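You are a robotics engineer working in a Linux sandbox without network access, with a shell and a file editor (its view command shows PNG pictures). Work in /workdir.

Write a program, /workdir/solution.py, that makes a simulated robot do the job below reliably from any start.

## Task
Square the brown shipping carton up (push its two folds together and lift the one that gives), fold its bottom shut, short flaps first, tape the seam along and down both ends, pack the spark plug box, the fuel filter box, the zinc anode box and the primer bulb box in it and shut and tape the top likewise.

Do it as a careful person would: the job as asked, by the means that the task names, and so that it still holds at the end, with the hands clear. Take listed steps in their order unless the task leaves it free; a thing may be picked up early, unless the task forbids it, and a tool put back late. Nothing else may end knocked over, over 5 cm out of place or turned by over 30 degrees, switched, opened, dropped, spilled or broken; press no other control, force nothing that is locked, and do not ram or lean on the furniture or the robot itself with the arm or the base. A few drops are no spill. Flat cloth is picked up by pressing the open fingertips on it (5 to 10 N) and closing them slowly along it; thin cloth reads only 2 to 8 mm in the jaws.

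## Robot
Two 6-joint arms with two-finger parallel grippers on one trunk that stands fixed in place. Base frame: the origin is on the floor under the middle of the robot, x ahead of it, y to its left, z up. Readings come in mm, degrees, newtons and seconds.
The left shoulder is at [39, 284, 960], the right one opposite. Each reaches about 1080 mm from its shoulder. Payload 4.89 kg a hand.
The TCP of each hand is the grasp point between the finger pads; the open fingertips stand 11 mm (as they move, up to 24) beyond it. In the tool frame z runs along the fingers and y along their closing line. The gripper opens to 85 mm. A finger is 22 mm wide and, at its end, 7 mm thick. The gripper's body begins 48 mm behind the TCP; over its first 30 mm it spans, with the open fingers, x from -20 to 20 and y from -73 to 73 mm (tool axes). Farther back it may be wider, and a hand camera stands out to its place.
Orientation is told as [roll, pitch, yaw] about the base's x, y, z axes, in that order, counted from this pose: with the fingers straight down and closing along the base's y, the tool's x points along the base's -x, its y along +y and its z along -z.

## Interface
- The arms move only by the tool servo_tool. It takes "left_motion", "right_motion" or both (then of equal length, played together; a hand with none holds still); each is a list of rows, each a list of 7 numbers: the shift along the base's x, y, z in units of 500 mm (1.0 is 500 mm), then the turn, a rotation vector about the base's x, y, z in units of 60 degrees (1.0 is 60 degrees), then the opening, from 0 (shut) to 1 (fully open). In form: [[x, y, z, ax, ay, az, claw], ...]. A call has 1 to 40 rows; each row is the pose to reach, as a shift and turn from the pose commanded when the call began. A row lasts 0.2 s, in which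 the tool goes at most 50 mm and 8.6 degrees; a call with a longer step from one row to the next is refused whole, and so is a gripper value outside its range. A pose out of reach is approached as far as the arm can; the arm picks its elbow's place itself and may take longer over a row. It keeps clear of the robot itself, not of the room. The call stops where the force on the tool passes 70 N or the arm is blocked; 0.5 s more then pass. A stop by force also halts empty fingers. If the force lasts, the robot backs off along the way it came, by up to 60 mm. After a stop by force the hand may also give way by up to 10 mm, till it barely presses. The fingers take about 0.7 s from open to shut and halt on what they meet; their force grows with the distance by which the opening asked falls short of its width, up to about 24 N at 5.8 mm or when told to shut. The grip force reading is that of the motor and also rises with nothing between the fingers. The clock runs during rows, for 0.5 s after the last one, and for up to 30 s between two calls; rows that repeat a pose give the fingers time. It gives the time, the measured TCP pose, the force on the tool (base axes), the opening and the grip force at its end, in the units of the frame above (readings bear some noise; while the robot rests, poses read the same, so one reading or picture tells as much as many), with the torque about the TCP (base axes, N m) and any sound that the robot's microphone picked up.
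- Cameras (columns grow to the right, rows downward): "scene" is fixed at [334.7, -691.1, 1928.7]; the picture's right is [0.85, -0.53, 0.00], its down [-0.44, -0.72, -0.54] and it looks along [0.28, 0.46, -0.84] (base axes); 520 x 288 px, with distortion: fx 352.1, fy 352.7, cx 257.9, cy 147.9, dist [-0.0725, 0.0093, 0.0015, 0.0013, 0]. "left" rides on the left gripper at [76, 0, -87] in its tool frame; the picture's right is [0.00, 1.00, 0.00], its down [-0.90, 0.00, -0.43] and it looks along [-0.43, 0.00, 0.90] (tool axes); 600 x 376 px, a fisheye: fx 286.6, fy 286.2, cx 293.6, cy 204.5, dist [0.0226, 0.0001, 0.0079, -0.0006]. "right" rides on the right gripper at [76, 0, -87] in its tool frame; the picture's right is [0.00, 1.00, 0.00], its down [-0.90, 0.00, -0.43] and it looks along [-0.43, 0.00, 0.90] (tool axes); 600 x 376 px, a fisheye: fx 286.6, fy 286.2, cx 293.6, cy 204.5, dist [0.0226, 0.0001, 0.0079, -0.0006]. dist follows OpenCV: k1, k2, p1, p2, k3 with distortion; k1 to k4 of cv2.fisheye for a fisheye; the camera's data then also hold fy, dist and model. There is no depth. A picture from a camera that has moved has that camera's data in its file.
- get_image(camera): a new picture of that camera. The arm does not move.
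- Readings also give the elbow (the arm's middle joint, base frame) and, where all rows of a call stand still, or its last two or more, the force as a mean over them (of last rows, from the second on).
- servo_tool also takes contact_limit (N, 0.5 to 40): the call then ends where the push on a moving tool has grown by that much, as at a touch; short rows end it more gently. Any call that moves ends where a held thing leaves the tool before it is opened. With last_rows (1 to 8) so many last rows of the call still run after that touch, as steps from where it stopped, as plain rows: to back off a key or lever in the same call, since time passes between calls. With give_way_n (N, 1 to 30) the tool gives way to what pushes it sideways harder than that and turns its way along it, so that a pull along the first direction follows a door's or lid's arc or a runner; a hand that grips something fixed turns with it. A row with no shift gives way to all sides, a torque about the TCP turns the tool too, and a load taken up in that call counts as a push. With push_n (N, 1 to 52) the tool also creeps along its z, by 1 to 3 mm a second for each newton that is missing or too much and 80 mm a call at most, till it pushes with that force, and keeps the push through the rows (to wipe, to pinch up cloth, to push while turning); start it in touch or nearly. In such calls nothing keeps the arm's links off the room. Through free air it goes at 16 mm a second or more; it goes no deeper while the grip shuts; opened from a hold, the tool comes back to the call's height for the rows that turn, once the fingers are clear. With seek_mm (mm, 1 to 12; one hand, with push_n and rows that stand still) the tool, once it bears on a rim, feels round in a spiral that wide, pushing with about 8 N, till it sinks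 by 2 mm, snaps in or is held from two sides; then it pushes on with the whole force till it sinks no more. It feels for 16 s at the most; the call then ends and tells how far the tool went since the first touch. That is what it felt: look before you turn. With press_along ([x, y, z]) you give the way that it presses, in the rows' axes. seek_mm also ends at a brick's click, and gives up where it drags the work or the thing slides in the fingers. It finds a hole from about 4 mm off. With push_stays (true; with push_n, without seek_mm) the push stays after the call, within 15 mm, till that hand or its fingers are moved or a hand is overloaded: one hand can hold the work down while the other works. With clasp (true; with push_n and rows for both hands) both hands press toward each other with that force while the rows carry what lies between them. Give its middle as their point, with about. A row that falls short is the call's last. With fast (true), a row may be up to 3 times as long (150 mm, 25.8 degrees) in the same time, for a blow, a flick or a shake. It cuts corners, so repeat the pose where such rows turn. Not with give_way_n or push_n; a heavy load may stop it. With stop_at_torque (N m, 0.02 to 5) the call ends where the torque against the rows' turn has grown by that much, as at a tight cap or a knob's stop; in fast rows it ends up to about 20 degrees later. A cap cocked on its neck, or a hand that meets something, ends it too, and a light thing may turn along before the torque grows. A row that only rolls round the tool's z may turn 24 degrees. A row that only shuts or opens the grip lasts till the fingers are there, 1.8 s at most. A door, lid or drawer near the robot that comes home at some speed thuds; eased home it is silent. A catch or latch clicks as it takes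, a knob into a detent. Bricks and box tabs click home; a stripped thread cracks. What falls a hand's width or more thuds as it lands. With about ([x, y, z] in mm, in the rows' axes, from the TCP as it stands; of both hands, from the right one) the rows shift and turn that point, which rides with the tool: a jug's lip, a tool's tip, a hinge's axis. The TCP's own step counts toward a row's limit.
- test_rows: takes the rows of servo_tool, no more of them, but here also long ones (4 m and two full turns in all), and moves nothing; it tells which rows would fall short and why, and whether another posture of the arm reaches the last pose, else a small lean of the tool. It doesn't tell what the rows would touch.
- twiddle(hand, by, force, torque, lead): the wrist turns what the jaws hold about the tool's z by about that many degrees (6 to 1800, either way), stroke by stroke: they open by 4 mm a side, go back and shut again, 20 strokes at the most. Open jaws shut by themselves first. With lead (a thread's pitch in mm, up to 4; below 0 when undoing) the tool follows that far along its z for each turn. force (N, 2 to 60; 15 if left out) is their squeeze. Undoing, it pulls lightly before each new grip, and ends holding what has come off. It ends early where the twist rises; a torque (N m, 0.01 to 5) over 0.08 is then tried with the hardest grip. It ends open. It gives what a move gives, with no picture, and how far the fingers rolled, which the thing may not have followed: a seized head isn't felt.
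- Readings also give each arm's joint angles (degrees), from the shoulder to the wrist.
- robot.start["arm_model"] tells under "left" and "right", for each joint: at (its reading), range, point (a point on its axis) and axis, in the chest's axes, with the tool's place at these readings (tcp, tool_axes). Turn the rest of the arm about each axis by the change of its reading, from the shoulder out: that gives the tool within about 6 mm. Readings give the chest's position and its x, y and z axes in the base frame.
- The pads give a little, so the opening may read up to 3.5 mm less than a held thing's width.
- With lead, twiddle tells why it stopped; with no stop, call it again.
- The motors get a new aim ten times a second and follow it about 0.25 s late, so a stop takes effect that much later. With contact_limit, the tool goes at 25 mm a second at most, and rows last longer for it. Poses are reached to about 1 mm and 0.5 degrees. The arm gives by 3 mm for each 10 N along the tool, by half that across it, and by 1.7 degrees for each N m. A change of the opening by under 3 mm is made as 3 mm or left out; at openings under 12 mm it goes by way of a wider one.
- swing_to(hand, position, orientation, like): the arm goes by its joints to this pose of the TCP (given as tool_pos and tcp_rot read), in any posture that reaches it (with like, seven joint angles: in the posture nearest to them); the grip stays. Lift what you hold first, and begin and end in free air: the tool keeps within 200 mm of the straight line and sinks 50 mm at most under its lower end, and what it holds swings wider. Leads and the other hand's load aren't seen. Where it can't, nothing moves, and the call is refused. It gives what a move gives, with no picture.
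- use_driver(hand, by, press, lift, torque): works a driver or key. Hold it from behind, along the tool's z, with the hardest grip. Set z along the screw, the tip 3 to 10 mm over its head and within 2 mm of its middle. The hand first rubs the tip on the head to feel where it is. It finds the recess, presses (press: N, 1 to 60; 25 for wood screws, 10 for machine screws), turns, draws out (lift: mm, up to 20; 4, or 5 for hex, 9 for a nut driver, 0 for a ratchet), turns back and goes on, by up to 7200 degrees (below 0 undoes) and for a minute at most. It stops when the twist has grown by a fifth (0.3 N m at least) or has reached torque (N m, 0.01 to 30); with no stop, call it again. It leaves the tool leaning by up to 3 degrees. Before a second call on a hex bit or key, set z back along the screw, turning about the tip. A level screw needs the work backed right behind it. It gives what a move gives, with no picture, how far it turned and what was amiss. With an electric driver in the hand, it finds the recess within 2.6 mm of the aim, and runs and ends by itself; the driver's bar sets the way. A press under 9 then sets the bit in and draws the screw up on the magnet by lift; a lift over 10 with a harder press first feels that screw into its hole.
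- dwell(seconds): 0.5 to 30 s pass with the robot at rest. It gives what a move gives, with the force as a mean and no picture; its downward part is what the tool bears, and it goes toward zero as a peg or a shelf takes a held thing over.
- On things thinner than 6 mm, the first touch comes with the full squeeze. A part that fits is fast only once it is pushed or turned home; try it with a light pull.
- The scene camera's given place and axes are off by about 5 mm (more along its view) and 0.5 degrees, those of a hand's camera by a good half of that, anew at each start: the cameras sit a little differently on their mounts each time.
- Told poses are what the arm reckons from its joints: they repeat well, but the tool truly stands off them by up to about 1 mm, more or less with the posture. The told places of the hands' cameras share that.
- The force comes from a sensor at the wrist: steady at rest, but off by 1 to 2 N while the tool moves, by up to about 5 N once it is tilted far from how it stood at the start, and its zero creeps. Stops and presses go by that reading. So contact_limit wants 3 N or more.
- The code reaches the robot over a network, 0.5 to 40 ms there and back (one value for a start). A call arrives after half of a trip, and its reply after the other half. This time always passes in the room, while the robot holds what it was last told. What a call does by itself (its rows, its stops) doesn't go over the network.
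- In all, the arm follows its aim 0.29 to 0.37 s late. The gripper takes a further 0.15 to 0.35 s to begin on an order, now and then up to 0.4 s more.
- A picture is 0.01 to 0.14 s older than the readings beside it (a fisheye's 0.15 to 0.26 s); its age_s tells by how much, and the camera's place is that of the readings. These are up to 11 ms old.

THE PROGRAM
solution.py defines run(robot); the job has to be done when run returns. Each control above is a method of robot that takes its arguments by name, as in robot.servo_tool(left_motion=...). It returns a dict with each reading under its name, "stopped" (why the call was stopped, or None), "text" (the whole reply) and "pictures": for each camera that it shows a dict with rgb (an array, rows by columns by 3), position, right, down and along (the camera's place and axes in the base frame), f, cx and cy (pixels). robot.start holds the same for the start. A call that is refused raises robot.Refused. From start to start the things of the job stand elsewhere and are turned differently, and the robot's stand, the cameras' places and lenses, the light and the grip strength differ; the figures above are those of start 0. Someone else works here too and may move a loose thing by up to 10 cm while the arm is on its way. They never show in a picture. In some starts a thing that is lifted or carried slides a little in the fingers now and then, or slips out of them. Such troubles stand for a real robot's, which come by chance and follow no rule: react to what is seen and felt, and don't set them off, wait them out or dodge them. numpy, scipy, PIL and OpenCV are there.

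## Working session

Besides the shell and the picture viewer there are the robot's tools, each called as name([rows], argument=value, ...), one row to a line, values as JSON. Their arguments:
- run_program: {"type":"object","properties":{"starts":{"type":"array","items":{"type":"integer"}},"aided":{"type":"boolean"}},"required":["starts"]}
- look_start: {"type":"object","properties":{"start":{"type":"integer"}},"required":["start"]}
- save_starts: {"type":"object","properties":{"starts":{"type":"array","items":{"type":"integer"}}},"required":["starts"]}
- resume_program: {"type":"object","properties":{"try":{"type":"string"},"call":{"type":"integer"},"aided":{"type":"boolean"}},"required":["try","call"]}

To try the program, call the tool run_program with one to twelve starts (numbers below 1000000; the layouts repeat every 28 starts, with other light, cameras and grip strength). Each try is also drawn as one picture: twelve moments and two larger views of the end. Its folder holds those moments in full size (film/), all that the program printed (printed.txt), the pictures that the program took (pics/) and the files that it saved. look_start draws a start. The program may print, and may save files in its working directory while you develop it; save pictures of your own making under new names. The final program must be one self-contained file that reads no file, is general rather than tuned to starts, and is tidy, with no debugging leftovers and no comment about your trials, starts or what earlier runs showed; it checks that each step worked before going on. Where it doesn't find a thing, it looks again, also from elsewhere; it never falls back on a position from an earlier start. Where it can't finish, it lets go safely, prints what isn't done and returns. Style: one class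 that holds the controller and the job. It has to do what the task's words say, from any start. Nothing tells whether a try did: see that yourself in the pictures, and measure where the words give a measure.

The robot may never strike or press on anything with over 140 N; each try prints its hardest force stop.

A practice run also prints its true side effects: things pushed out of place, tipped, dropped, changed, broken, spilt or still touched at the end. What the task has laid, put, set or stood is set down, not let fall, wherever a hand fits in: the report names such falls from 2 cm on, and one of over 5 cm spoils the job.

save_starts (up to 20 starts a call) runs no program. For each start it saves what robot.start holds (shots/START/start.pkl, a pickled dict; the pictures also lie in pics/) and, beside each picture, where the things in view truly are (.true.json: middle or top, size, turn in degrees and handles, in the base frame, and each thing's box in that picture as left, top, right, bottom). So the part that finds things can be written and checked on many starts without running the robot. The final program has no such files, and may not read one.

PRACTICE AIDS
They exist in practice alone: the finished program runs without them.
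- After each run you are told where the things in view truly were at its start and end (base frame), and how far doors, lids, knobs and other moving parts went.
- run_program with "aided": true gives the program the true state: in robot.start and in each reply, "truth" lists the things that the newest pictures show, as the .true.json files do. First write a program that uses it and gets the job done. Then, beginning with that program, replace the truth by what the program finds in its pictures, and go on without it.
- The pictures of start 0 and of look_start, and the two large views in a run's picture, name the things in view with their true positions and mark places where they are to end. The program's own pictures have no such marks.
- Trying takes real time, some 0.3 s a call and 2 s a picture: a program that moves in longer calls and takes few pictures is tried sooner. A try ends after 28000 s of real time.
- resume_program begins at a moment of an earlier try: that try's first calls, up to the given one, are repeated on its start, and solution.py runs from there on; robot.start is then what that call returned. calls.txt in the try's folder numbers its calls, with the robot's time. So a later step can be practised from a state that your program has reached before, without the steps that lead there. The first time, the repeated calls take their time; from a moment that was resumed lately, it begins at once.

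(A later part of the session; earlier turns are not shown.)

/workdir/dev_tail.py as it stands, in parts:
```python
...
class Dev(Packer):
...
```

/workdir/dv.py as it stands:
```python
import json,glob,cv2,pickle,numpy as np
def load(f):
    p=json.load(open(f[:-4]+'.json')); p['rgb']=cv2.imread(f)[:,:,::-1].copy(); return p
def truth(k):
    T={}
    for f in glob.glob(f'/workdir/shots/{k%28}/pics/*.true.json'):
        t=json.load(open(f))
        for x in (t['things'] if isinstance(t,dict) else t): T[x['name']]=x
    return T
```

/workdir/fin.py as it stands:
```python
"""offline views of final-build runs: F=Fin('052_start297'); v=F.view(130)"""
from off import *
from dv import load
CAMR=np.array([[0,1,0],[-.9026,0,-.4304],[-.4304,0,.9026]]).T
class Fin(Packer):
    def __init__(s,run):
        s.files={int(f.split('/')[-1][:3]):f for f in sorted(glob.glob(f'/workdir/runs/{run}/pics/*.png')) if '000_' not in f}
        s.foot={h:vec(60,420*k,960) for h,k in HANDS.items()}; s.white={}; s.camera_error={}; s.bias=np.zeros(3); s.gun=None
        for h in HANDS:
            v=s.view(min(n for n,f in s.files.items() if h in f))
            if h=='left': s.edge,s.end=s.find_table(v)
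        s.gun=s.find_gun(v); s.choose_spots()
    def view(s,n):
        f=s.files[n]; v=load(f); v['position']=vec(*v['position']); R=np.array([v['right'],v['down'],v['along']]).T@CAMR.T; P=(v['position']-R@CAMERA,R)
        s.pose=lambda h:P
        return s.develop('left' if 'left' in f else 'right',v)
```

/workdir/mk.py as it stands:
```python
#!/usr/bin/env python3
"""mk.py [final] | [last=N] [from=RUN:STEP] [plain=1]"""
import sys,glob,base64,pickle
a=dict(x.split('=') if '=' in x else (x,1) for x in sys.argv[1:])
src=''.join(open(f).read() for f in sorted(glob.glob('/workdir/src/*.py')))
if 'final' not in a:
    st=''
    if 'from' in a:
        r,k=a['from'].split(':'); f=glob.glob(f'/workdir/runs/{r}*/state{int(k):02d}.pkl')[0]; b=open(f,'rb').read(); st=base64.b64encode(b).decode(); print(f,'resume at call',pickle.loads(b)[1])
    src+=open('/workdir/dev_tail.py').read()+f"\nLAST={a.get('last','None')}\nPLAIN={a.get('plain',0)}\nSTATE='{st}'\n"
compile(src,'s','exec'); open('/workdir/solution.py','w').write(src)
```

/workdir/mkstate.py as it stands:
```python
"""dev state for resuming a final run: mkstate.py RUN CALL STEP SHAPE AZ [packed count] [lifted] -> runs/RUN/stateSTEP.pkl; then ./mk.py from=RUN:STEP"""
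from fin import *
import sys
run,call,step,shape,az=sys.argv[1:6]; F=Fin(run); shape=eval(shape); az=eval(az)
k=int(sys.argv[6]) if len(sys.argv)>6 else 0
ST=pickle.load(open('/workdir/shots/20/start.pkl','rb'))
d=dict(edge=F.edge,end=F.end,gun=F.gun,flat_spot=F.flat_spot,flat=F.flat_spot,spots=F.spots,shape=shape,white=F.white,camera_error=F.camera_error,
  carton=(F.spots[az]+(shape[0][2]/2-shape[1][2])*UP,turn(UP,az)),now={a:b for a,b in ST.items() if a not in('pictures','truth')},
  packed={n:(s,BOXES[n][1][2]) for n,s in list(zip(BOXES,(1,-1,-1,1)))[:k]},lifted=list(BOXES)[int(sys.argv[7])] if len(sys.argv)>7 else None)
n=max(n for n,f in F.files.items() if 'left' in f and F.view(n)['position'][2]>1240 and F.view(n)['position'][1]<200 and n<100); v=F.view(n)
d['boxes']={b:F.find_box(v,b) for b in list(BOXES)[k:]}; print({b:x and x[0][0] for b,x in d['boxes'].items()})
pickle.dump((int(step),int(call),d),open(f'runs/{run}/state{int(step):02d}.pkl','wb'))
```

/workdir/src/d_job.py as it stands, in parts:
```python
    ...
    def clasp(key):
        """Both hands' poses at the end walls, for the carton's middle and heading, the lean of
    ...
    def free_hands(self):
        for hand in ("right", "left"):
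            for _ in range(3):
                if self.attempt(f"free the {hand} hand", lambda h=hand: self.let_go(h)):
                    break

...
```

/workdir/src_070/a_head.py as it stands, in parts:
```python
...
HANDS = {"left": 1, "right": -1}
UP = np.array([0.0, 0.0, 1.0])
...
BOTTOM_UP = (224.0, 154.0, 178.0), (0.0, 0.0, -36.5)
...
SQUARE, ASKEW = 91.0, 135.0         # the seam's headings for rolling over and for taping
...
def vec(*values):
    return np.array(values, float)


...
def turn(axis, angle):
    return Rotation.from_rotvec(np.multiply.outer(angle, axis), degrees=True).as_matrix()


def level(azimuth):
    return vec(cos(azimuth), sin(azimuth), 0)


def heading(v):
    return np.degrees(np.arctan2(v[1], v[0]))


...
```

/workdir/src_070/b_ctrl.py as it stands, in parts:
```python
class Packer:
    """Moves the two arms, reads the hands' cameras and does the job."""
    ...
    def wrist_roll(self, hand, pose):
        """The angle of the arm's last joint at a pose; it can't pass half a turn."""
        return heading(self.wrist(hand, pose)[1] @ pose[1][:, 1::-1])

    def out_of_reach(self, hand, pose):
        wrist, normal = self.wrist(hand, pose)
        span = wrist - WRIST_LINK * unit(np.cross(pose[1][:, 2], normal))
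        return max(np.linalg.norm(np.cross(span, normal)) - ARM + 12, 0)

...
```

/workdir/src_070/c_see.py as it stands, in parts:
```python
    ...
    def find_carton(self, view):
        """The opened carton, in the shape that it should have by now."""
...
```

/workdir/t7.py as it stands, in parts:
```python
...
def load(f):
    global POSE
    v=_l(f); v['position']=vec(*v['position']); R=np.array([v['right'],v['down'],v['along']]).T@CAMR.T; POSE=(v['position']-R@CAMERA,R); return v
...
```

```bash
cd /workdir && sed -n 385,700p src/d_job.py
```

```text
    def fold_far_flap(self):
        """Bends it over the short flaps with pinched fingers, as a push would shift the carton,
        and hands it over to the right hand. Let go, it keeps about half of its bend."""
        along, across, _ = np.eye(3)

        def pinch(angle, opening=0, back=0, sink=0):
            flap = -leaning(across, angle)
            axes = tool(-flap * cos(48) - along * sin(48), along)
            point = vec(90, -75, HINGE - sink) + 58 * flap - axes @ (0, 0, back)
            return (*outside(self.carton, (point - 1.7 * np.cross(flap, along), axes)), opening)

        start = self.bent / 2
        self.move(left=[self.left_fingers(90, 0, 110), pinch(start, 0.5, 75)])
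        self.move(left=pinch(start, 0.5), step=20)
        self.grip("left", 0)
        if not 1.5 < self.width("left") < 7:
            raise RuntimeError("the long flap is not between the fingers")
        self.shape, self.bent = FOLDED.get(self.shape, self.shape), 60
        self.move(left=[pinch(max(a, start), sink=3) for a in (0, 0, 4, 8, 12, *range(15, 46, 5))])
        self.move(right=self.right_fingers(0, 5, 75))
        self.move(left=[pinch(a, sink=2) for a in (50, 55, 60)])
        self.move(right=shifted(self.on_far_flap(60), 45 * UP))
        self.move(right=[self.on_far_flap(60), self.on_far_flap(67)], step=15)
        self.grip("left", 0.3)
        self.move(left=pinch(60, 0.3, 70), step=24, rest=2)

    def fold_shut(self):
        """Folds the short flaps, then the long ones, and leaves the left hand holding both.
        Flaps that were folded before have stayed half shut and only need pressing down."""
        self.locate_carton()
        if self.is_off_spot(ASKEW):
            self.carry(ASKEW, self.shape)
        self.travel(right=self.right_fingers(-82.5, 0, 110))
        free = self.force("right")
        if self.shape in FOLDED:
            self.bent = 0
            self.fold_short_flaps()
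        else:
            self.travel(left=self.left_fingers(160, 0, 110))
        if self.bent < 90:
            self.fold_far_flap()
            if np.linalg.norm(self.force("right") - free) < 2.5:
                raise RuntimeError("the far flap is not under the fingers")
        else:
            self.move(right=[shifted(self.on_far_flap(20), 65 * UP),
                             *[self.on_far_flap(a) for a in range(20, 66, 5)]], rest=2)
        self.bent = 90
        self.move(right=[self.on_far_flap(a) for a in range(70, 91, 5)], rest=1)
        self.press(17, {"right": free})
        self.move(left=[self.left_fingers(160, 0, 80, opening=0.58),
                        shifted(self.on_near_flap(-10), 85 * self.carton[1][:, 0])])
        free = self.force("left")
        self.move(left=[self.on_near_flap(a) for a in range(-10, 86, 5)])
        self.move(left=self.left_fingers(60, 2, 5, opening=0.58), step=3, rest=1)
        self.move(right=self.right_fingers(-20, -38, 40))
        self.press(13, {"left": free})
        seen = self.search("right", "carton", self.find_carton, self.carton[0] - (0, 100, 0))
        if self.has_shifted(seen):
            raise RuntimeError("the carton hasn't stayed where it was folded")
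        self.carton = seen

    def has_shifted(self, place):
        return (np.linalg.norm((self.carton[0] - place[0])[:2]) > 20
                or angle_between(self.carton[1], place[1]) > 6)

    def is_off_spot(self, azimuth):
        return self.has_shifted((self.spots[azimuth], turn(UP, azimuth)))

    # The tape gun

    @staticmethod
    def gun_grasp(place, opening, spot=GUN_GRIP, lean=45, side=1):
        """A pose at the handle. At the usual spot and lean, the palm keeps the gun from tipping."""
        ahead = level(heading(place[1][:, 0]))
        return (at_height(place[0] + place[1] @ spot, TABLE + GUN_HEIGHT),
                tool(leaning(-ahead, lean), side * ahead), opening)

    def gun_swing(self):
        """Poses that swing the gun from the way it lies round toward the carton. It turns about
        its middle, low over the front of the table and short of what stands at the back."""
        pivot = vec(min(self.edge + 180, 850), -520, 950)
        azimuths = np.linspace(max(heading(self.gun[1][:, 0]), 0), ASKEW + 100, 8)
        return [(pivot - 60 * level(a), tool(-UP, level(a)), 0) for a in azimuths]

    def take_handle(self, pose, width=HANDLE_SIZE[1]):
        if self.move(right=pose, limit=6):
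            raise RuntimeError("the fingers don't get beside the gun's handle")
        self.grip("right", 0)
        if abs(self.width("right") - width) > 4:
            raise RuntimeError("the gun's handle is not between the fingers")

    def takeable(self, place):
        """The gun's place; where the wrist can't roll that far, the place into which the
        closing fingers will turn it."""
        excess = wrap(self.wrist_roll("right", self.gun_grasp(place, 0)) - 168)
        swivel = turn(UP, excess if 0 < excess < 24 else 0)
        return outside(place, (GUN_GRIP - swivel @ GUN_GRIP, swivel))

    def pick_gun(self):
        """Takes the gun after a close look, and swings it round toward the carton."""
        for _ in range(4):
            over = shifted(self.gun_grasp(self.takeable(self.gun), 0.6), 130 * UP)
            if self.missed("right", over) < 15:
                break
            self.travel(right=over)
            self.gun = (self.find_gun(self.look("right"))
                        or self.search("right", "tape gun", self.find_gun, self.gun[0]))
        self.gun = self.takeable(self.gun)
        pose = self.gun_grasp(self.gun, 0.6)
        self.move(right=shifted(pose, 50 * UP))
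        self.take_handle(pose)
        self.held["right"], self.gun_home = within(pose, self.gun), self.gun
        self.nudge("right", 50 * UP, step=15)
        self.move(right=self.gun_swing())

    def check_gun(self):
        """Follows how the gun has turned between the pads, if the left camera sees its roller."""
        view, pose = self.look("left"), self.pose("right")
        held_at = outside(outside(pose, self.held["right"]), (GUN_GRIP, np.eye(3)))
        held_at, found = align(view, roller_model(view), held_at, 25, free=(4,))
        if found < 0.3:
            return False
        self.held["right"] = within(pose, outside(held_at, (-GUN_GRIP, np.eye(3))))
        return True

    def put_gun_back(self):
        roller = outside(outside(self.aim["right"], self.held["right"]), (ROLLER, np.eye(3)))[0]
        swing = self.gun_swing()[::-1]
        self.move(right=[shifted(self.aim["right"], UP * max(950 - roller[2], 0)),
                         self.raised("right", swing[0], 1090), swing[0]])
        self.move(right=swing[1:])
        self.move(right=shifted(self.holding("right", self.gun), 55 * UP), step=30)
        self.set_down("right", 75, 0.6)
        self.nudge("right", 130 * UP)
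        self.gun_home = None

    def slide_gun(self, goal, width):
        """Takes the gun by its handle, which is that wide as it lies, and slides it to a place."""
        def strain(poses):
            return max(self.out_of_reach("right", shifted(pose, 70 * UP))
                       + max(abs(self.wrist_roll("right", pose)) - 160, 0) for pose in poses)

        places = [between(self.gun, goal, share) for share in np.linspace(0, 1, 19)]
        way = min(([self.gun_grasp(place, 0, HANDLE, side * lean, side) for place in places]
                   for lean in (0, 30) for side in (-1, 1)), key=strain)
        opened = (*way[0][:2], 0.75)
        self.travel(right=self.raised("right", opened, TABLE + 100))
        self.take_handle(opened, width)
        self.move(right=way, step=15)
        self.grip("right", 0.75)
        self.nudge("right", 70 * UP)

    def roll_gun_over(self):
        """Lifts the end of the handle until the gun, pivoting between the pads, is in line with
        the hand, and rolls it over on its head."""
        def at_end(opening, lean, side, lift=0):
            pose = self.gun_grasp(self.gun, opening, HANDLE - (50, 0, 0), lean, side)
            return shifted(pose, lift * UP)

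        self.travel(right=at_end(0.75, 40, 1, 70))
        self.take_handle(at_end(0.75, 40, 1))
        self.move(right=[at_end(0, 65, 1, 118), at_end(0, 65, -1, 118), at_end(0, 40, -1, 10)],
                  step=12)
        self.grip("right", 0.75)
        self.nudge("right", 70 * UP)

    def tip_gun(self):
        """Leans a gun that stands on its edge toward its plate, until it sinks onto it."""
        point, axes, _ = pose = self.gun_grasp(self.gun, 0.75, HANDLE, 0, -1)
        self.travel(right=shifted(pose, 70 * UP))
        self.take_handle(pose, HANDLE_SIZE[2])
        foot = at_height(point - 22 * self.gun[1][:, 2], TABLE)
        self.move(right=[(foot + lean @ (point - foot), lean @ axes, 0)
                         for lean in turn(axes[:, 0], np.arange(5, 56, 5))])
        self.grip("right", 0.75)
        self.nudge("right", -70 * self.aim["right"][1][:, 2])

    def recover_gun(self):
        """Brings a gun that has slipped out of the hand back to its place, however it lies."""
        for _ in range(10):
            for _ in range(2):
                self.gun = self.search("right", "tape gun",
                                       lambda view: self.find_gun(view, GUN_RESTS), self.gun[0])
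            middle, axes = self.gun
            on_plate, on_edge = axes[2, 2] > 0.5, abs(axes[2, 2]) < 0.5
            goal = self.gun_home if on_plate else (
                vec(self.edge + 200, -540, middle[2]),
                turn(UP, (-10 if on_edge else -30) - heading(axes[:, 0])) @ axes)
            there = np.linalg.norm(middle - goal[0]) < 20 and angle_between(axes, goal[1]) < 6
            if there and on_plate:
                self.gun_home = None
                return
            if there and on_edge:
                self.tip_gun()
            elif there:
                self.roll_gun_over()
            elif self.distance("right", middle + axes @ HANDLE) > REACH + 10:
                top = ROLL * (1, 1, 0) + axes[2] * (0, 52, ROLL[2])
                self.drag(self.gun, (middle - (120, 0, 0), axes), {"right": top}, 20)
            else:
                self.slide_gun(goal, axes[2] ** 2 @ (0, HANDLE_SIZE[2], HANDLE_SIZE[1]))
        raise RuntimeError("the tape gun doesn't get back to its place")

    # Taping

    def gun_at(self, u, z, slant):
        """The pose with the gun's roller over the seam, z above the lid, the gun slanting back."""
        along = vec(1, 0, 0)
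        axes = tool(vec(0, 1, 0), leaning(-along, slant))
        middle = vec(u, 0, z + LID) - axes @ ROLLER
        return self.holding("right", outside(self.carton, (middle, axes)))

    def hold_aside(self):
        """Moves the left hand off the seam and holds the carton down beside it."""
        pose = self.at_carton(tool(leaning(level(-42), 40), vec(0, -1, 0)), 0, 35, -58, 15)
        lifted = shifted(self.aim["left"], 25 * UP)
        self.move(left=[lifted, shifted(lifted, self.carton[1] @ (30, -50, 30)),
                        shifted(pose, 40 * UP), pose], rest=1)
        free = self.force("left")
        self.nudge("left", -9 * UP, step=4, rest=1)
        self.press(14, {"left": free})

    def roll(self, *spots):
        """Runs the roller through spots (u, z, facing, slant), where facing is the angle of the
        card's normal from upright. The hand aims as far into the card as it will give."""
        poses = []
        for u, z, facing, slant in spots:
            normal = vec(sin(facing), cos(facing))
            lever = (turn(UP, slant) @ (196, 32, 0))[:2]
            give = (0.3 * np.eye(2) + 4.7e-5 * np.outer(lever, lever)) @ normal
            poses.append(self.gun_at(*vec(u, z) + self.path_error - ROLLING_FORCE * give, slant))
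        self.move(right=poses, rest=2)
        return normal, give @ normal

    def roll_on(self, *spots):
        """Rolls, and then corrects the path until the roller bears on the card as it should.
        A force against its way means that it has caught on an edge."""
        for _ in range(14):
            normal, give = self.roll(*spots)
            zero = [np.interp(spots[-1][3], SLANTS, part) for part in np.transpose(self.unloaded)]
            force = ((self.force("right") - zero) @ self.carton[1])[::2]
            excess, caught = force @ normal - ROLLING_FORCE, force @ (-normal[1], normal[0]) > 5
            self.path_error += normal * (6 if caught else 0.8 * give * np.clip(excess, -4, 8))
            if -1 < excess < 2 and not caught:
                return
            spots = spots[-1:]
        raise RuntimeError("the roller doesn't bear on the carton")

    def round_corner(self, side, facings, slant, beyond):
        """Goes round a corner and on to a spot beyond it with some room, so that the roller
        can't catch on the edge."""
        self.path_error += 10 * vec(sin(facings[-1]), cos(facings[-1]))
        spots = [(side * 108.5 + 17 * sin(a), 17 * cos(a) - 5, a, slant) for a in facings]
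        self.roll_on(*spots, (*beyond, facings[-1], slant))

    def tape(self):
        """Rolls the tape up the right end, along the seam and down the left end, and cuts it.
        The roller stays on the upper half of the walls, off the tape of the other seam."""
        last, first = SLANTS[0], SLANTS[-1]
        aloft = self.aim["right"][0] + 50 * UP
        self.unloaded, self.path_error = [], np.zeros(2)
        for slant in SLANTS:
            self.move(right=(aloft, *self.gun_at(0, 0, slant)[1:]), rest=3)
            self.unloaded.append(self.force("right"))
        self.move(right=[shifted(self.gun_at(-160, 0, first), self.carton[1] @ (0, 100, 0)),
                         self.gun_at(-145, 15, first)], rest=2)
        if not self.check_gun():
            raise RuntimeError("the gun is not as it should be in the hand")
        self.move(right=self.gun_at(-145, -45, first))
        self.roll_on(*[(u, -45, -90, first) for u in (-145, -140, -135, -130, -125.5)])
        self.roll_on(*[(-125.5, z, -90, first) for z in range(-40, -11, 4)])
        self.round_corner(-1, range(-90, 1, 15), first, (-98, 12))
        self.heard = []
        for spots in (range(-95, -64, 5), range(-60, -29, 5), range(-25, 11, 5)):
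            self.check_gun()
            self.roll_on(*[(u, 12, 0, first * (10 - u) / 105) for u in spots])
        if "rip" not in self.heard:
            raise RuntimeError("no tape comes off the roll")
        self.hold_aside()
        for spots in (range(15, 41, 5), range(45, 71, 5), range(75, 101, 5)):
            self.roll_on(*[(u, 12, 0, last * (u - 10) / 90) for u in spots])
        self.round_corner(1, range(0, 91, 15), last, (125.5, -22))
        self.roll_on(*[(125.5, z, 90, last) for z in range(-26, -51, -4)])
        self.heard = []
        for slant in range(-55, -29, 5):
            self.roll((125.5, -50, 90, slant))
            if "snap" in self.heard:
                break
        self.move(right=self.gun_at(145, -52, slant), step=5)
        self.move(right=[self.gun_at(150, 40, -40), self.gun_at(0, 80, 0)], step=20)

    def is_sealed(self):
        """Looks at the tape from both ends of the carton."""
        poses = {}
        for hand, side in HANDS.items():
            outward = side * self.carton[1][:, 0]
            axes = tool(leaning(level(180), 10), outward)
            poses[hand] = self.carton[0] + 220 * outward + 260 * UP - axes @ CAMERA, axes, 1
        self.travel(**poses)
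        return all(self.is_taped(self.look(hand), side) for hand, side in HANDS.items())

    def seal(self):
        if self.gun_home:
            self.recover_gun()
        if self.shape not in FOLDED and self.is_sealed():
            return
        self.fold_shut()
        self.pick_gun()
        self.tape()
        self.put_gun_back()
        if not self.is_sealed():
            raise RuntimeError("the tape doesn't run all the way")

    # The job
```

```bash
cd /workdir && cat > t48.py <<'E'
from fin import *
L=pickle.load(open('layouts.pkl','rb'))
s=Packer.__new__(Packer); s.foot={h:vec(60,420*q,960) for h,q in HANDS.items()}
for dx,az in ((0,135),(2.5,138),(10,141)):
    for lean in (20,27,32,37,42):
        r=[]
        for gap in (26,-4):
            p=s.clasp(vec(805+dx,-115,840,az,lean,gap))['right']; r+=[round(s.out_of_reach('right',p)),round(s.wrist_roll('right',p))]
        p=s.clasp(vec(805+dx,-115,840,az,lean,26)+vec(*100*level(az+90)+140*UP,0,0,0))['right']
        print(dx,az,lean,r,'off',round(s.out_of_reach('right',p)),round(s.wrist_roll('right',p)))
# drift of the carton after bottom taping, in past runs
import json,os
out=[]
for d in sorted(glob.glob('runs/06[89]_start*')+glob.glob('runs/070_start*')):
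    F=Fin(os.path.basename(d)); F.shape=BOTTOM_UP; F.held={}; ns=sorted(F.files); P={n:vec(*json.load(open(F.files[n][:-3]+'json'))['position']) for n in ns}
    c=F.spots[ASKEW]; e=level(ASKEW)
    k=[i for i,n in enumerate(ns) if 'right' in F.files[n] and np.linalg.norm((P[n]-c+220*e)[:2])<40 and 1090<P[n][2]<1200]
    if not k: continue
    F.carton=(c+125*UP,turn(UP,ASKEW)); r=F.find_carton(F.view(ns[k[-1]+1]))
    if r: out.append((*(r[0]-c)[:2],heading(r[1][:,0])))
out=np.array(out); print(len(out),out.mean(0),out.std(0),out.min(0),out.max(0))
E
python t48.py 2>&1 | tail -20
```

```text
0 135 20 [23, -157, 2, -156] off 0 -163
0 135 27 [4, -161, 0, -160] off 0 -168
0 135 32 [0, -164, 0, -163] off 0 -171
0 135 37 [0, -167, 0, -166] off 0 -175
0 135 42 [0, -171, 0, -169] off 0 -179
2.5 138 20 [41, -160, 19, -158] off 9 -165
2.5 138 27 [24, -164, 1, -163] off 0 -170
2.5 138 32 [12, -167, 0, -166] off 0 -174
2.5 138 37 [1, -171, 0, -169] off 0 -178
2.5 138 42 [0, -174, 0, -173] off 0 178
10 141 20 [64, -162, 41, -161] off 34 -168
10 141 27 [47, -167, 24, -165] off 18 -173
10 141 32 [36, -170, 13, -169] off 7 -177
10 141 37 [26, -174, 2, -172] off 0 179
10 141 42 [17, -178, 0, -176] off 0 175
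35 [ -3.5   1.2 136.2] [3.  3.1 0.9] [-13.5  -5.  134.8] [  3.3   9.1 138.9]
```

```bash
cd /workdir && python mkstate.py 070_start7009 220 6 BOTTOM_UP ASKEW 2>&1 | tail -2; ./mk.py from=070_start7009:6 last=7
```

```text
{'spark plug box': array([791. , 302.4, 754. ]), 'fuel filter box': array([820.5, 211.6, 760. ]), 'zinc anode box': array([911. , 316.1, 755. ]), 'primer bulb box': array([890.2, 143.9, 761. ])}
/workdir/runs/070_start7009/state06.pkl resume at call 220
```

resume_program(try="070_start7009", call=220, aided=true)

```text
start 7009: the program ran to its end; ended at 549 s after 10 calls; force stops 0; side effects: none; picture: runs/072_start7009/film.png
truly, at the start (base frame, mm): brown shipping carton middle [883.0, -220.0, 742.0], turned -79.0 degrees; spark plug box middle [797.0, -5.0, 754.0], turned -101.0 degrees; brown shipping carton inside top [839.0, -229.0, 818.0], turned -79.0 degrees; fuel filter box middle [828.0, 83.0, 760.0], turned -179.0 degrees; zinc anode box middle [914.0, 2.0, 755.0], turned -65.0 degrees; primer bulb box middle [1014.0, 162.0, 761.0], turned 103.0 degrees; brown shipping carton back bottom flap middle [824.0, -384.0, 751.0], turned to 0.0 degrees (shut 90.0, open 0.0); brown shipping carton front bottom flap middle [796.0, -237.0, 742.0], turned to 0.0 degrees (shut 90.0, open 0.0); brown shipping carton left bottom flap middle [793.0, -202.0, 748.0], turned to 0.0 degrees (shut 90.0, open 0.0); brown shipping carton right bottom flap middle [834.0, -418.0, 744.0], turned to -0.0 degrees (shut 90.0, open 0.0)
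truly, at the end (base frame, mm): brown shipping carton middle [727.0, -38.0, 866.0], turned -89.0 degrees; spark plug box middle [793.0, 300.0, 754.0], turned 0.0 degrees; brown shipping carton inside top [804.0, -36.0, 911.0], turned -89.0 degrees; fuel filter box middle [822.0, 210.0, 760.0], turned 0.0 degrees; zinc anode box middle [912.0, 314.0, 755.0], turned 90.0 degrees; primer bulb box middle [897.0, 421.0, 761.0], turned 180.0 degrees; brown shipping carton front bottom flap middle [766.0, -37.0, 917.0], turned to 90.0 degrees (shut 90.0, open 0.0); brown shipping carton left bottom flap middle [801.0, 36.0, 913.0], turned to 89.7 degrees (shut 90.0, open 0.0); brown shipping carton back bottom flap middle [843.0, -39.0, 917.0], turned to 89.9 degrees (shut 90.0, open 0.0); brown shipping carton right bottom flap middle [807.0, -112.0, 913.0], turned to 89.7 degrees (shut 90.0, open 0.0); brown shipping carton left wall middle [802.0, 74.0, 866.0], turned to 88.5 degrees (shut 90.0, open 0.0); brown shipping carton right wall middle [807.0, -150.0, 866.0], turned to 88.5 degrees (shut 90.0, open 0.0); brown shipping carton back wall middle [881.0, -38.0, 866.0], turned to 91.5 degrees (shut 90.0, open 0.0); brown shipping carton front top flap middle [728.0, -38.0, 778.0], turned to 1.4 degrees (shut 90.0, open 0.0); brown shipping carton left top flap middle [802.0, 74.0, 782.0], turned to 0.0 degrees (shut 90.0, open 0.0); brown shipping carton back top flap middle [881.0, -38.0, 778.0], turned to -0.1 degrees (shut 90.0, open 0.0)
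truly, parts that move: brown shipping carton back bottom flap turns from 90 (shut) to 0 (open) degrees: 0 at the start, 0 to 90.3 on the way, 89.9 at the end; brown shipping carton front bottom flap turns from 90 (shut) to 0 (open) degrees: 0 at the start, -0.1 to 90.2 on the way, 90 at the end; brown shipping carton left bottom flap turns from 90 (shut) to 0 (open) degrees: 0 at the start, 0 to 92.9 on the way, 89.7 at the end; brown shipping carton right bottom flap turns from 90 (shut) to 0 (open) degrees: -0 at the start, -0 to 93.3 on the way, 89.7 at the end; brown shipping carton left wall turns from 90 (shut) to 0 (open) degrees: 2 at the start, 2 to 135 on the way, 88.5 at the end; brown shipping carton left top flap turns from 90 (shut) to 0 (open) degrees: 0 at the start, 0 to 0 on the way, 0 at the end; brown shipping carton front top flap turns from 90 (shut) to 0 (open) degrees: 0 at the start, -0.1 to 3.2 on the way, 1.4 at the end; brown shipping carton back wall turns from 90 (shut) to 0 (open) degrees: 178 at the start, 45 to 178 on the way, 91.5 at the end
The carton is packed and taped.
calls 230 t 549.4 727,-38,866 -89.0 90 W88 B90,90,90,90 T0,-0,1,-0
```

```bash
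cd /workdir && python mkstate.py 070_start7017 223 10 UPRIGHT SQUARE 1 1 2>&1 | tail -1; ./mk.py from=070_start7017:10 last=11 && cat >> solution.py <<'E'
_steps=Dev.steps
def steps(s):
    s.held['left']=(vec(0,0,5),np.diag([1,-1,-1])); s.aim['left']=(*s.aim['left'][:2],0)
    s.aim['right']=(*s.aim['right'][:2],1); s.free_hands()
    print({n:(t.get('centre'),t.get('yaw'),t.get('tilt')) for n,t in s.truth.items() if n.endswith('box')})
    return _steps(s)
Dev.steps=steps
E
```

```text
{'fuel filter box': array([872.4, 268.2, 760. ]), 'zinc anode box': array([861.5, 121.1, 755. ]), 'primer bulb box': array([946.2, 389.9, 761. ])}
/workdir/runs/070_start7017/state10.pkl resume at call 223
```

resume_program(try="070_start7017", call=223, aided=true)

```text
start 7017: the program ran to its end; ended at 613 s after 29 calls; force stops 0; side effects: none; picture: runs/073_start7017/film.png
truly, at the start (base frame, mm): brown shipping carton middle [762.0, -69.0, 742.0], turned -84.0 degrees; spark plug box middle [705.0, 222.0, 754.0], turned 43.0 degrees; brown shipping carton inside top [718.0, -73.0, 818.0], turned -84.0 degrees; fuel filter box middle [877.0, 264.0, 760.0], turned 112.0 degrees; zinc anode box middle [843.0, 94.0, 755.0], turned 9.0 degrees; primer bulb box middle [976.0, 29.0, 761.0], turned -114.0 degrees; brown shipping carton back bottom flap middle [689.0, -227.0, 751.0], turned to 0.0 degrees (shut 90.0, open 0.0); brown shipping carton back wall middle [777.0, -218.0, 751.0], turned to 178.0 degrees (shut 90.0, open 0.0); brown shipping carton right wall middle [781.0, -253.0, 744.0], turned to 2.0 degrees (shut 90.0, open 0.0); brown shipping carton front bottom flap middle [674.0, -77.0, 742.0], turned to 0.0 degrees (shut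 90.0, open 0.0); brown shipping carton left bottom flap middle [674.0, -42.0, 748.0], turned to 0.0 degrees (shut 90.0, open 0.0); brown shipping carton back top flap middle [866.0, -209.0, 751.0], turned to 0.0 degrees (shut 90.0, open 0.0); brown shipping carton left wall middle [759.0, -34.0, 748.0], turned to 2.0 degrees (shut 90.0, open 0.0); brown shipping carton left top flap middle [843.0, -25.0, 748.0], turned to 0.0 degrees (shut 90.0, open 0.0); brown shipping carton front top flap middle [851.0, -60.0, 742.0], turned to 0.0 degrees (shut 90.0, open 0.0)
truly, at the end (base frame, mm): brown shipping carton middle [802.0, -140.0, 792.0], turned -89.0 degrees; spark plug box middle [725.0, -91.0, 761.0], turned -90.0 degrees; brown shipping carton inside top [725.0, -140.0, 748.0], turned -89.0 degrees; fuel filter box middle [727.0, -190.0, 767.0], turned 90.0 degrees; zinc anode box middle [861.0, 121.0, 755.0], turned -179.0 degrees; primer bulb box middle [946.0, 390.0, 761.0], turned -114.0 degrees; brown shipping carton back top flap middle [649.0, -143.0, 882.0], turned to 0.5 degrees (shut 90.0, open 0.0); brown shipping carton left top flap middle [725.0, -31.0, 878.0], turned to 1.4 degrees (shut 90.0, open 0.0); brown shipping carton right top flap middle [727.0, -252.0, 878.0], turned to 1.5 degrees (shut 90.0, open 0.0); brown shipping carton front top flap middle [802.0, -140.0, 881.0], turned to 0.4 degrees (shut 90.0, open 0.0); brown shipping carton back wall middle [649.0, -143.0, 793.0], turned to 91.0 degrees (shut 90.0, open 0.0); brown shipping carton left wall middle [724.0, -30.0, 793.0], turned to 89.0 degrees (shut 90.0, open 0.0); brown shipping carton right wall middle [726.0, -253.0, 793.0], turned to 89.0 degrees (shut 90.0, open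 0.0); brown shipping carton back bottom flap middle [687.0, -143.0, 742.0], turned to 89.8 degrees (shut 90.0, open 0.0)
truly, parts that move: brown shipping carton back bottom flap turns from 90 (shut) to 0 (open) degrees: 0 at the start, -0.2 to 90.3 on the way, 89.8 at the end; brown shipping carton back wall turns from 90 (shut) to 0 (open) degrees: 178 at the start, 45 to 178 on the way, 91 at the end; brown shipping carton right wall turns from 90 (shut) to 0 (open) degrees: 2 at the start, 2 to 135 on the way, 89 at the end; brown shipping carton front bottom flap turns from 90 (shut) to 0 (open) degrees: 0 at the start, 0 to 90.2 on the way, 89.9 at the end; brown shipping carton left bottom flap turns from 90 (shut) to 0 (open) degrees: 0 at the start, 0 to 93.2 on the way, 89.7 at the end; brown shipping carton back top flap turns from 90 (shut) to 0 (open) degrees: 0 at the start, -1.5 to 0.7 on the way, 0.5 at the end; brown shipping carton left wall turns from 90 (shut) to 0 (open) degrees: 2 at the start, 2 to 135 on the way, 89 at the end; brown shipping carton left top flap turns from 90 (shut) to 0 (open) degrees: 0 at the start, 0 to 2.1 on the way, 1.4 at the end
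{'spark plug box': ([725.0, -91.0, 761.0], -90.0, 0), 'fuel filter box': ([847.0, 268.0, 760.0], 180.0, 0), 'zinc anode box': ([861.0, 121.0, 755.0], -179.0, 0), 'primer bulb box': ([946.0, 390.0, 761.0], -114.0, 0)}
The carton is packed and taped.
calls 252 t 612.9 802,-140,792 -89.0 90 W89 B90,90,90,90 T1,2,0,0
```

```bash
cd /workdir && ./mk.py final && cp solution.py final_074.py && rm -rf src_074 && cp -r src src_074 && python -m pyflakes solution.py 2>&1 | head
```

```text
python3.13: No module named pyflakes
```

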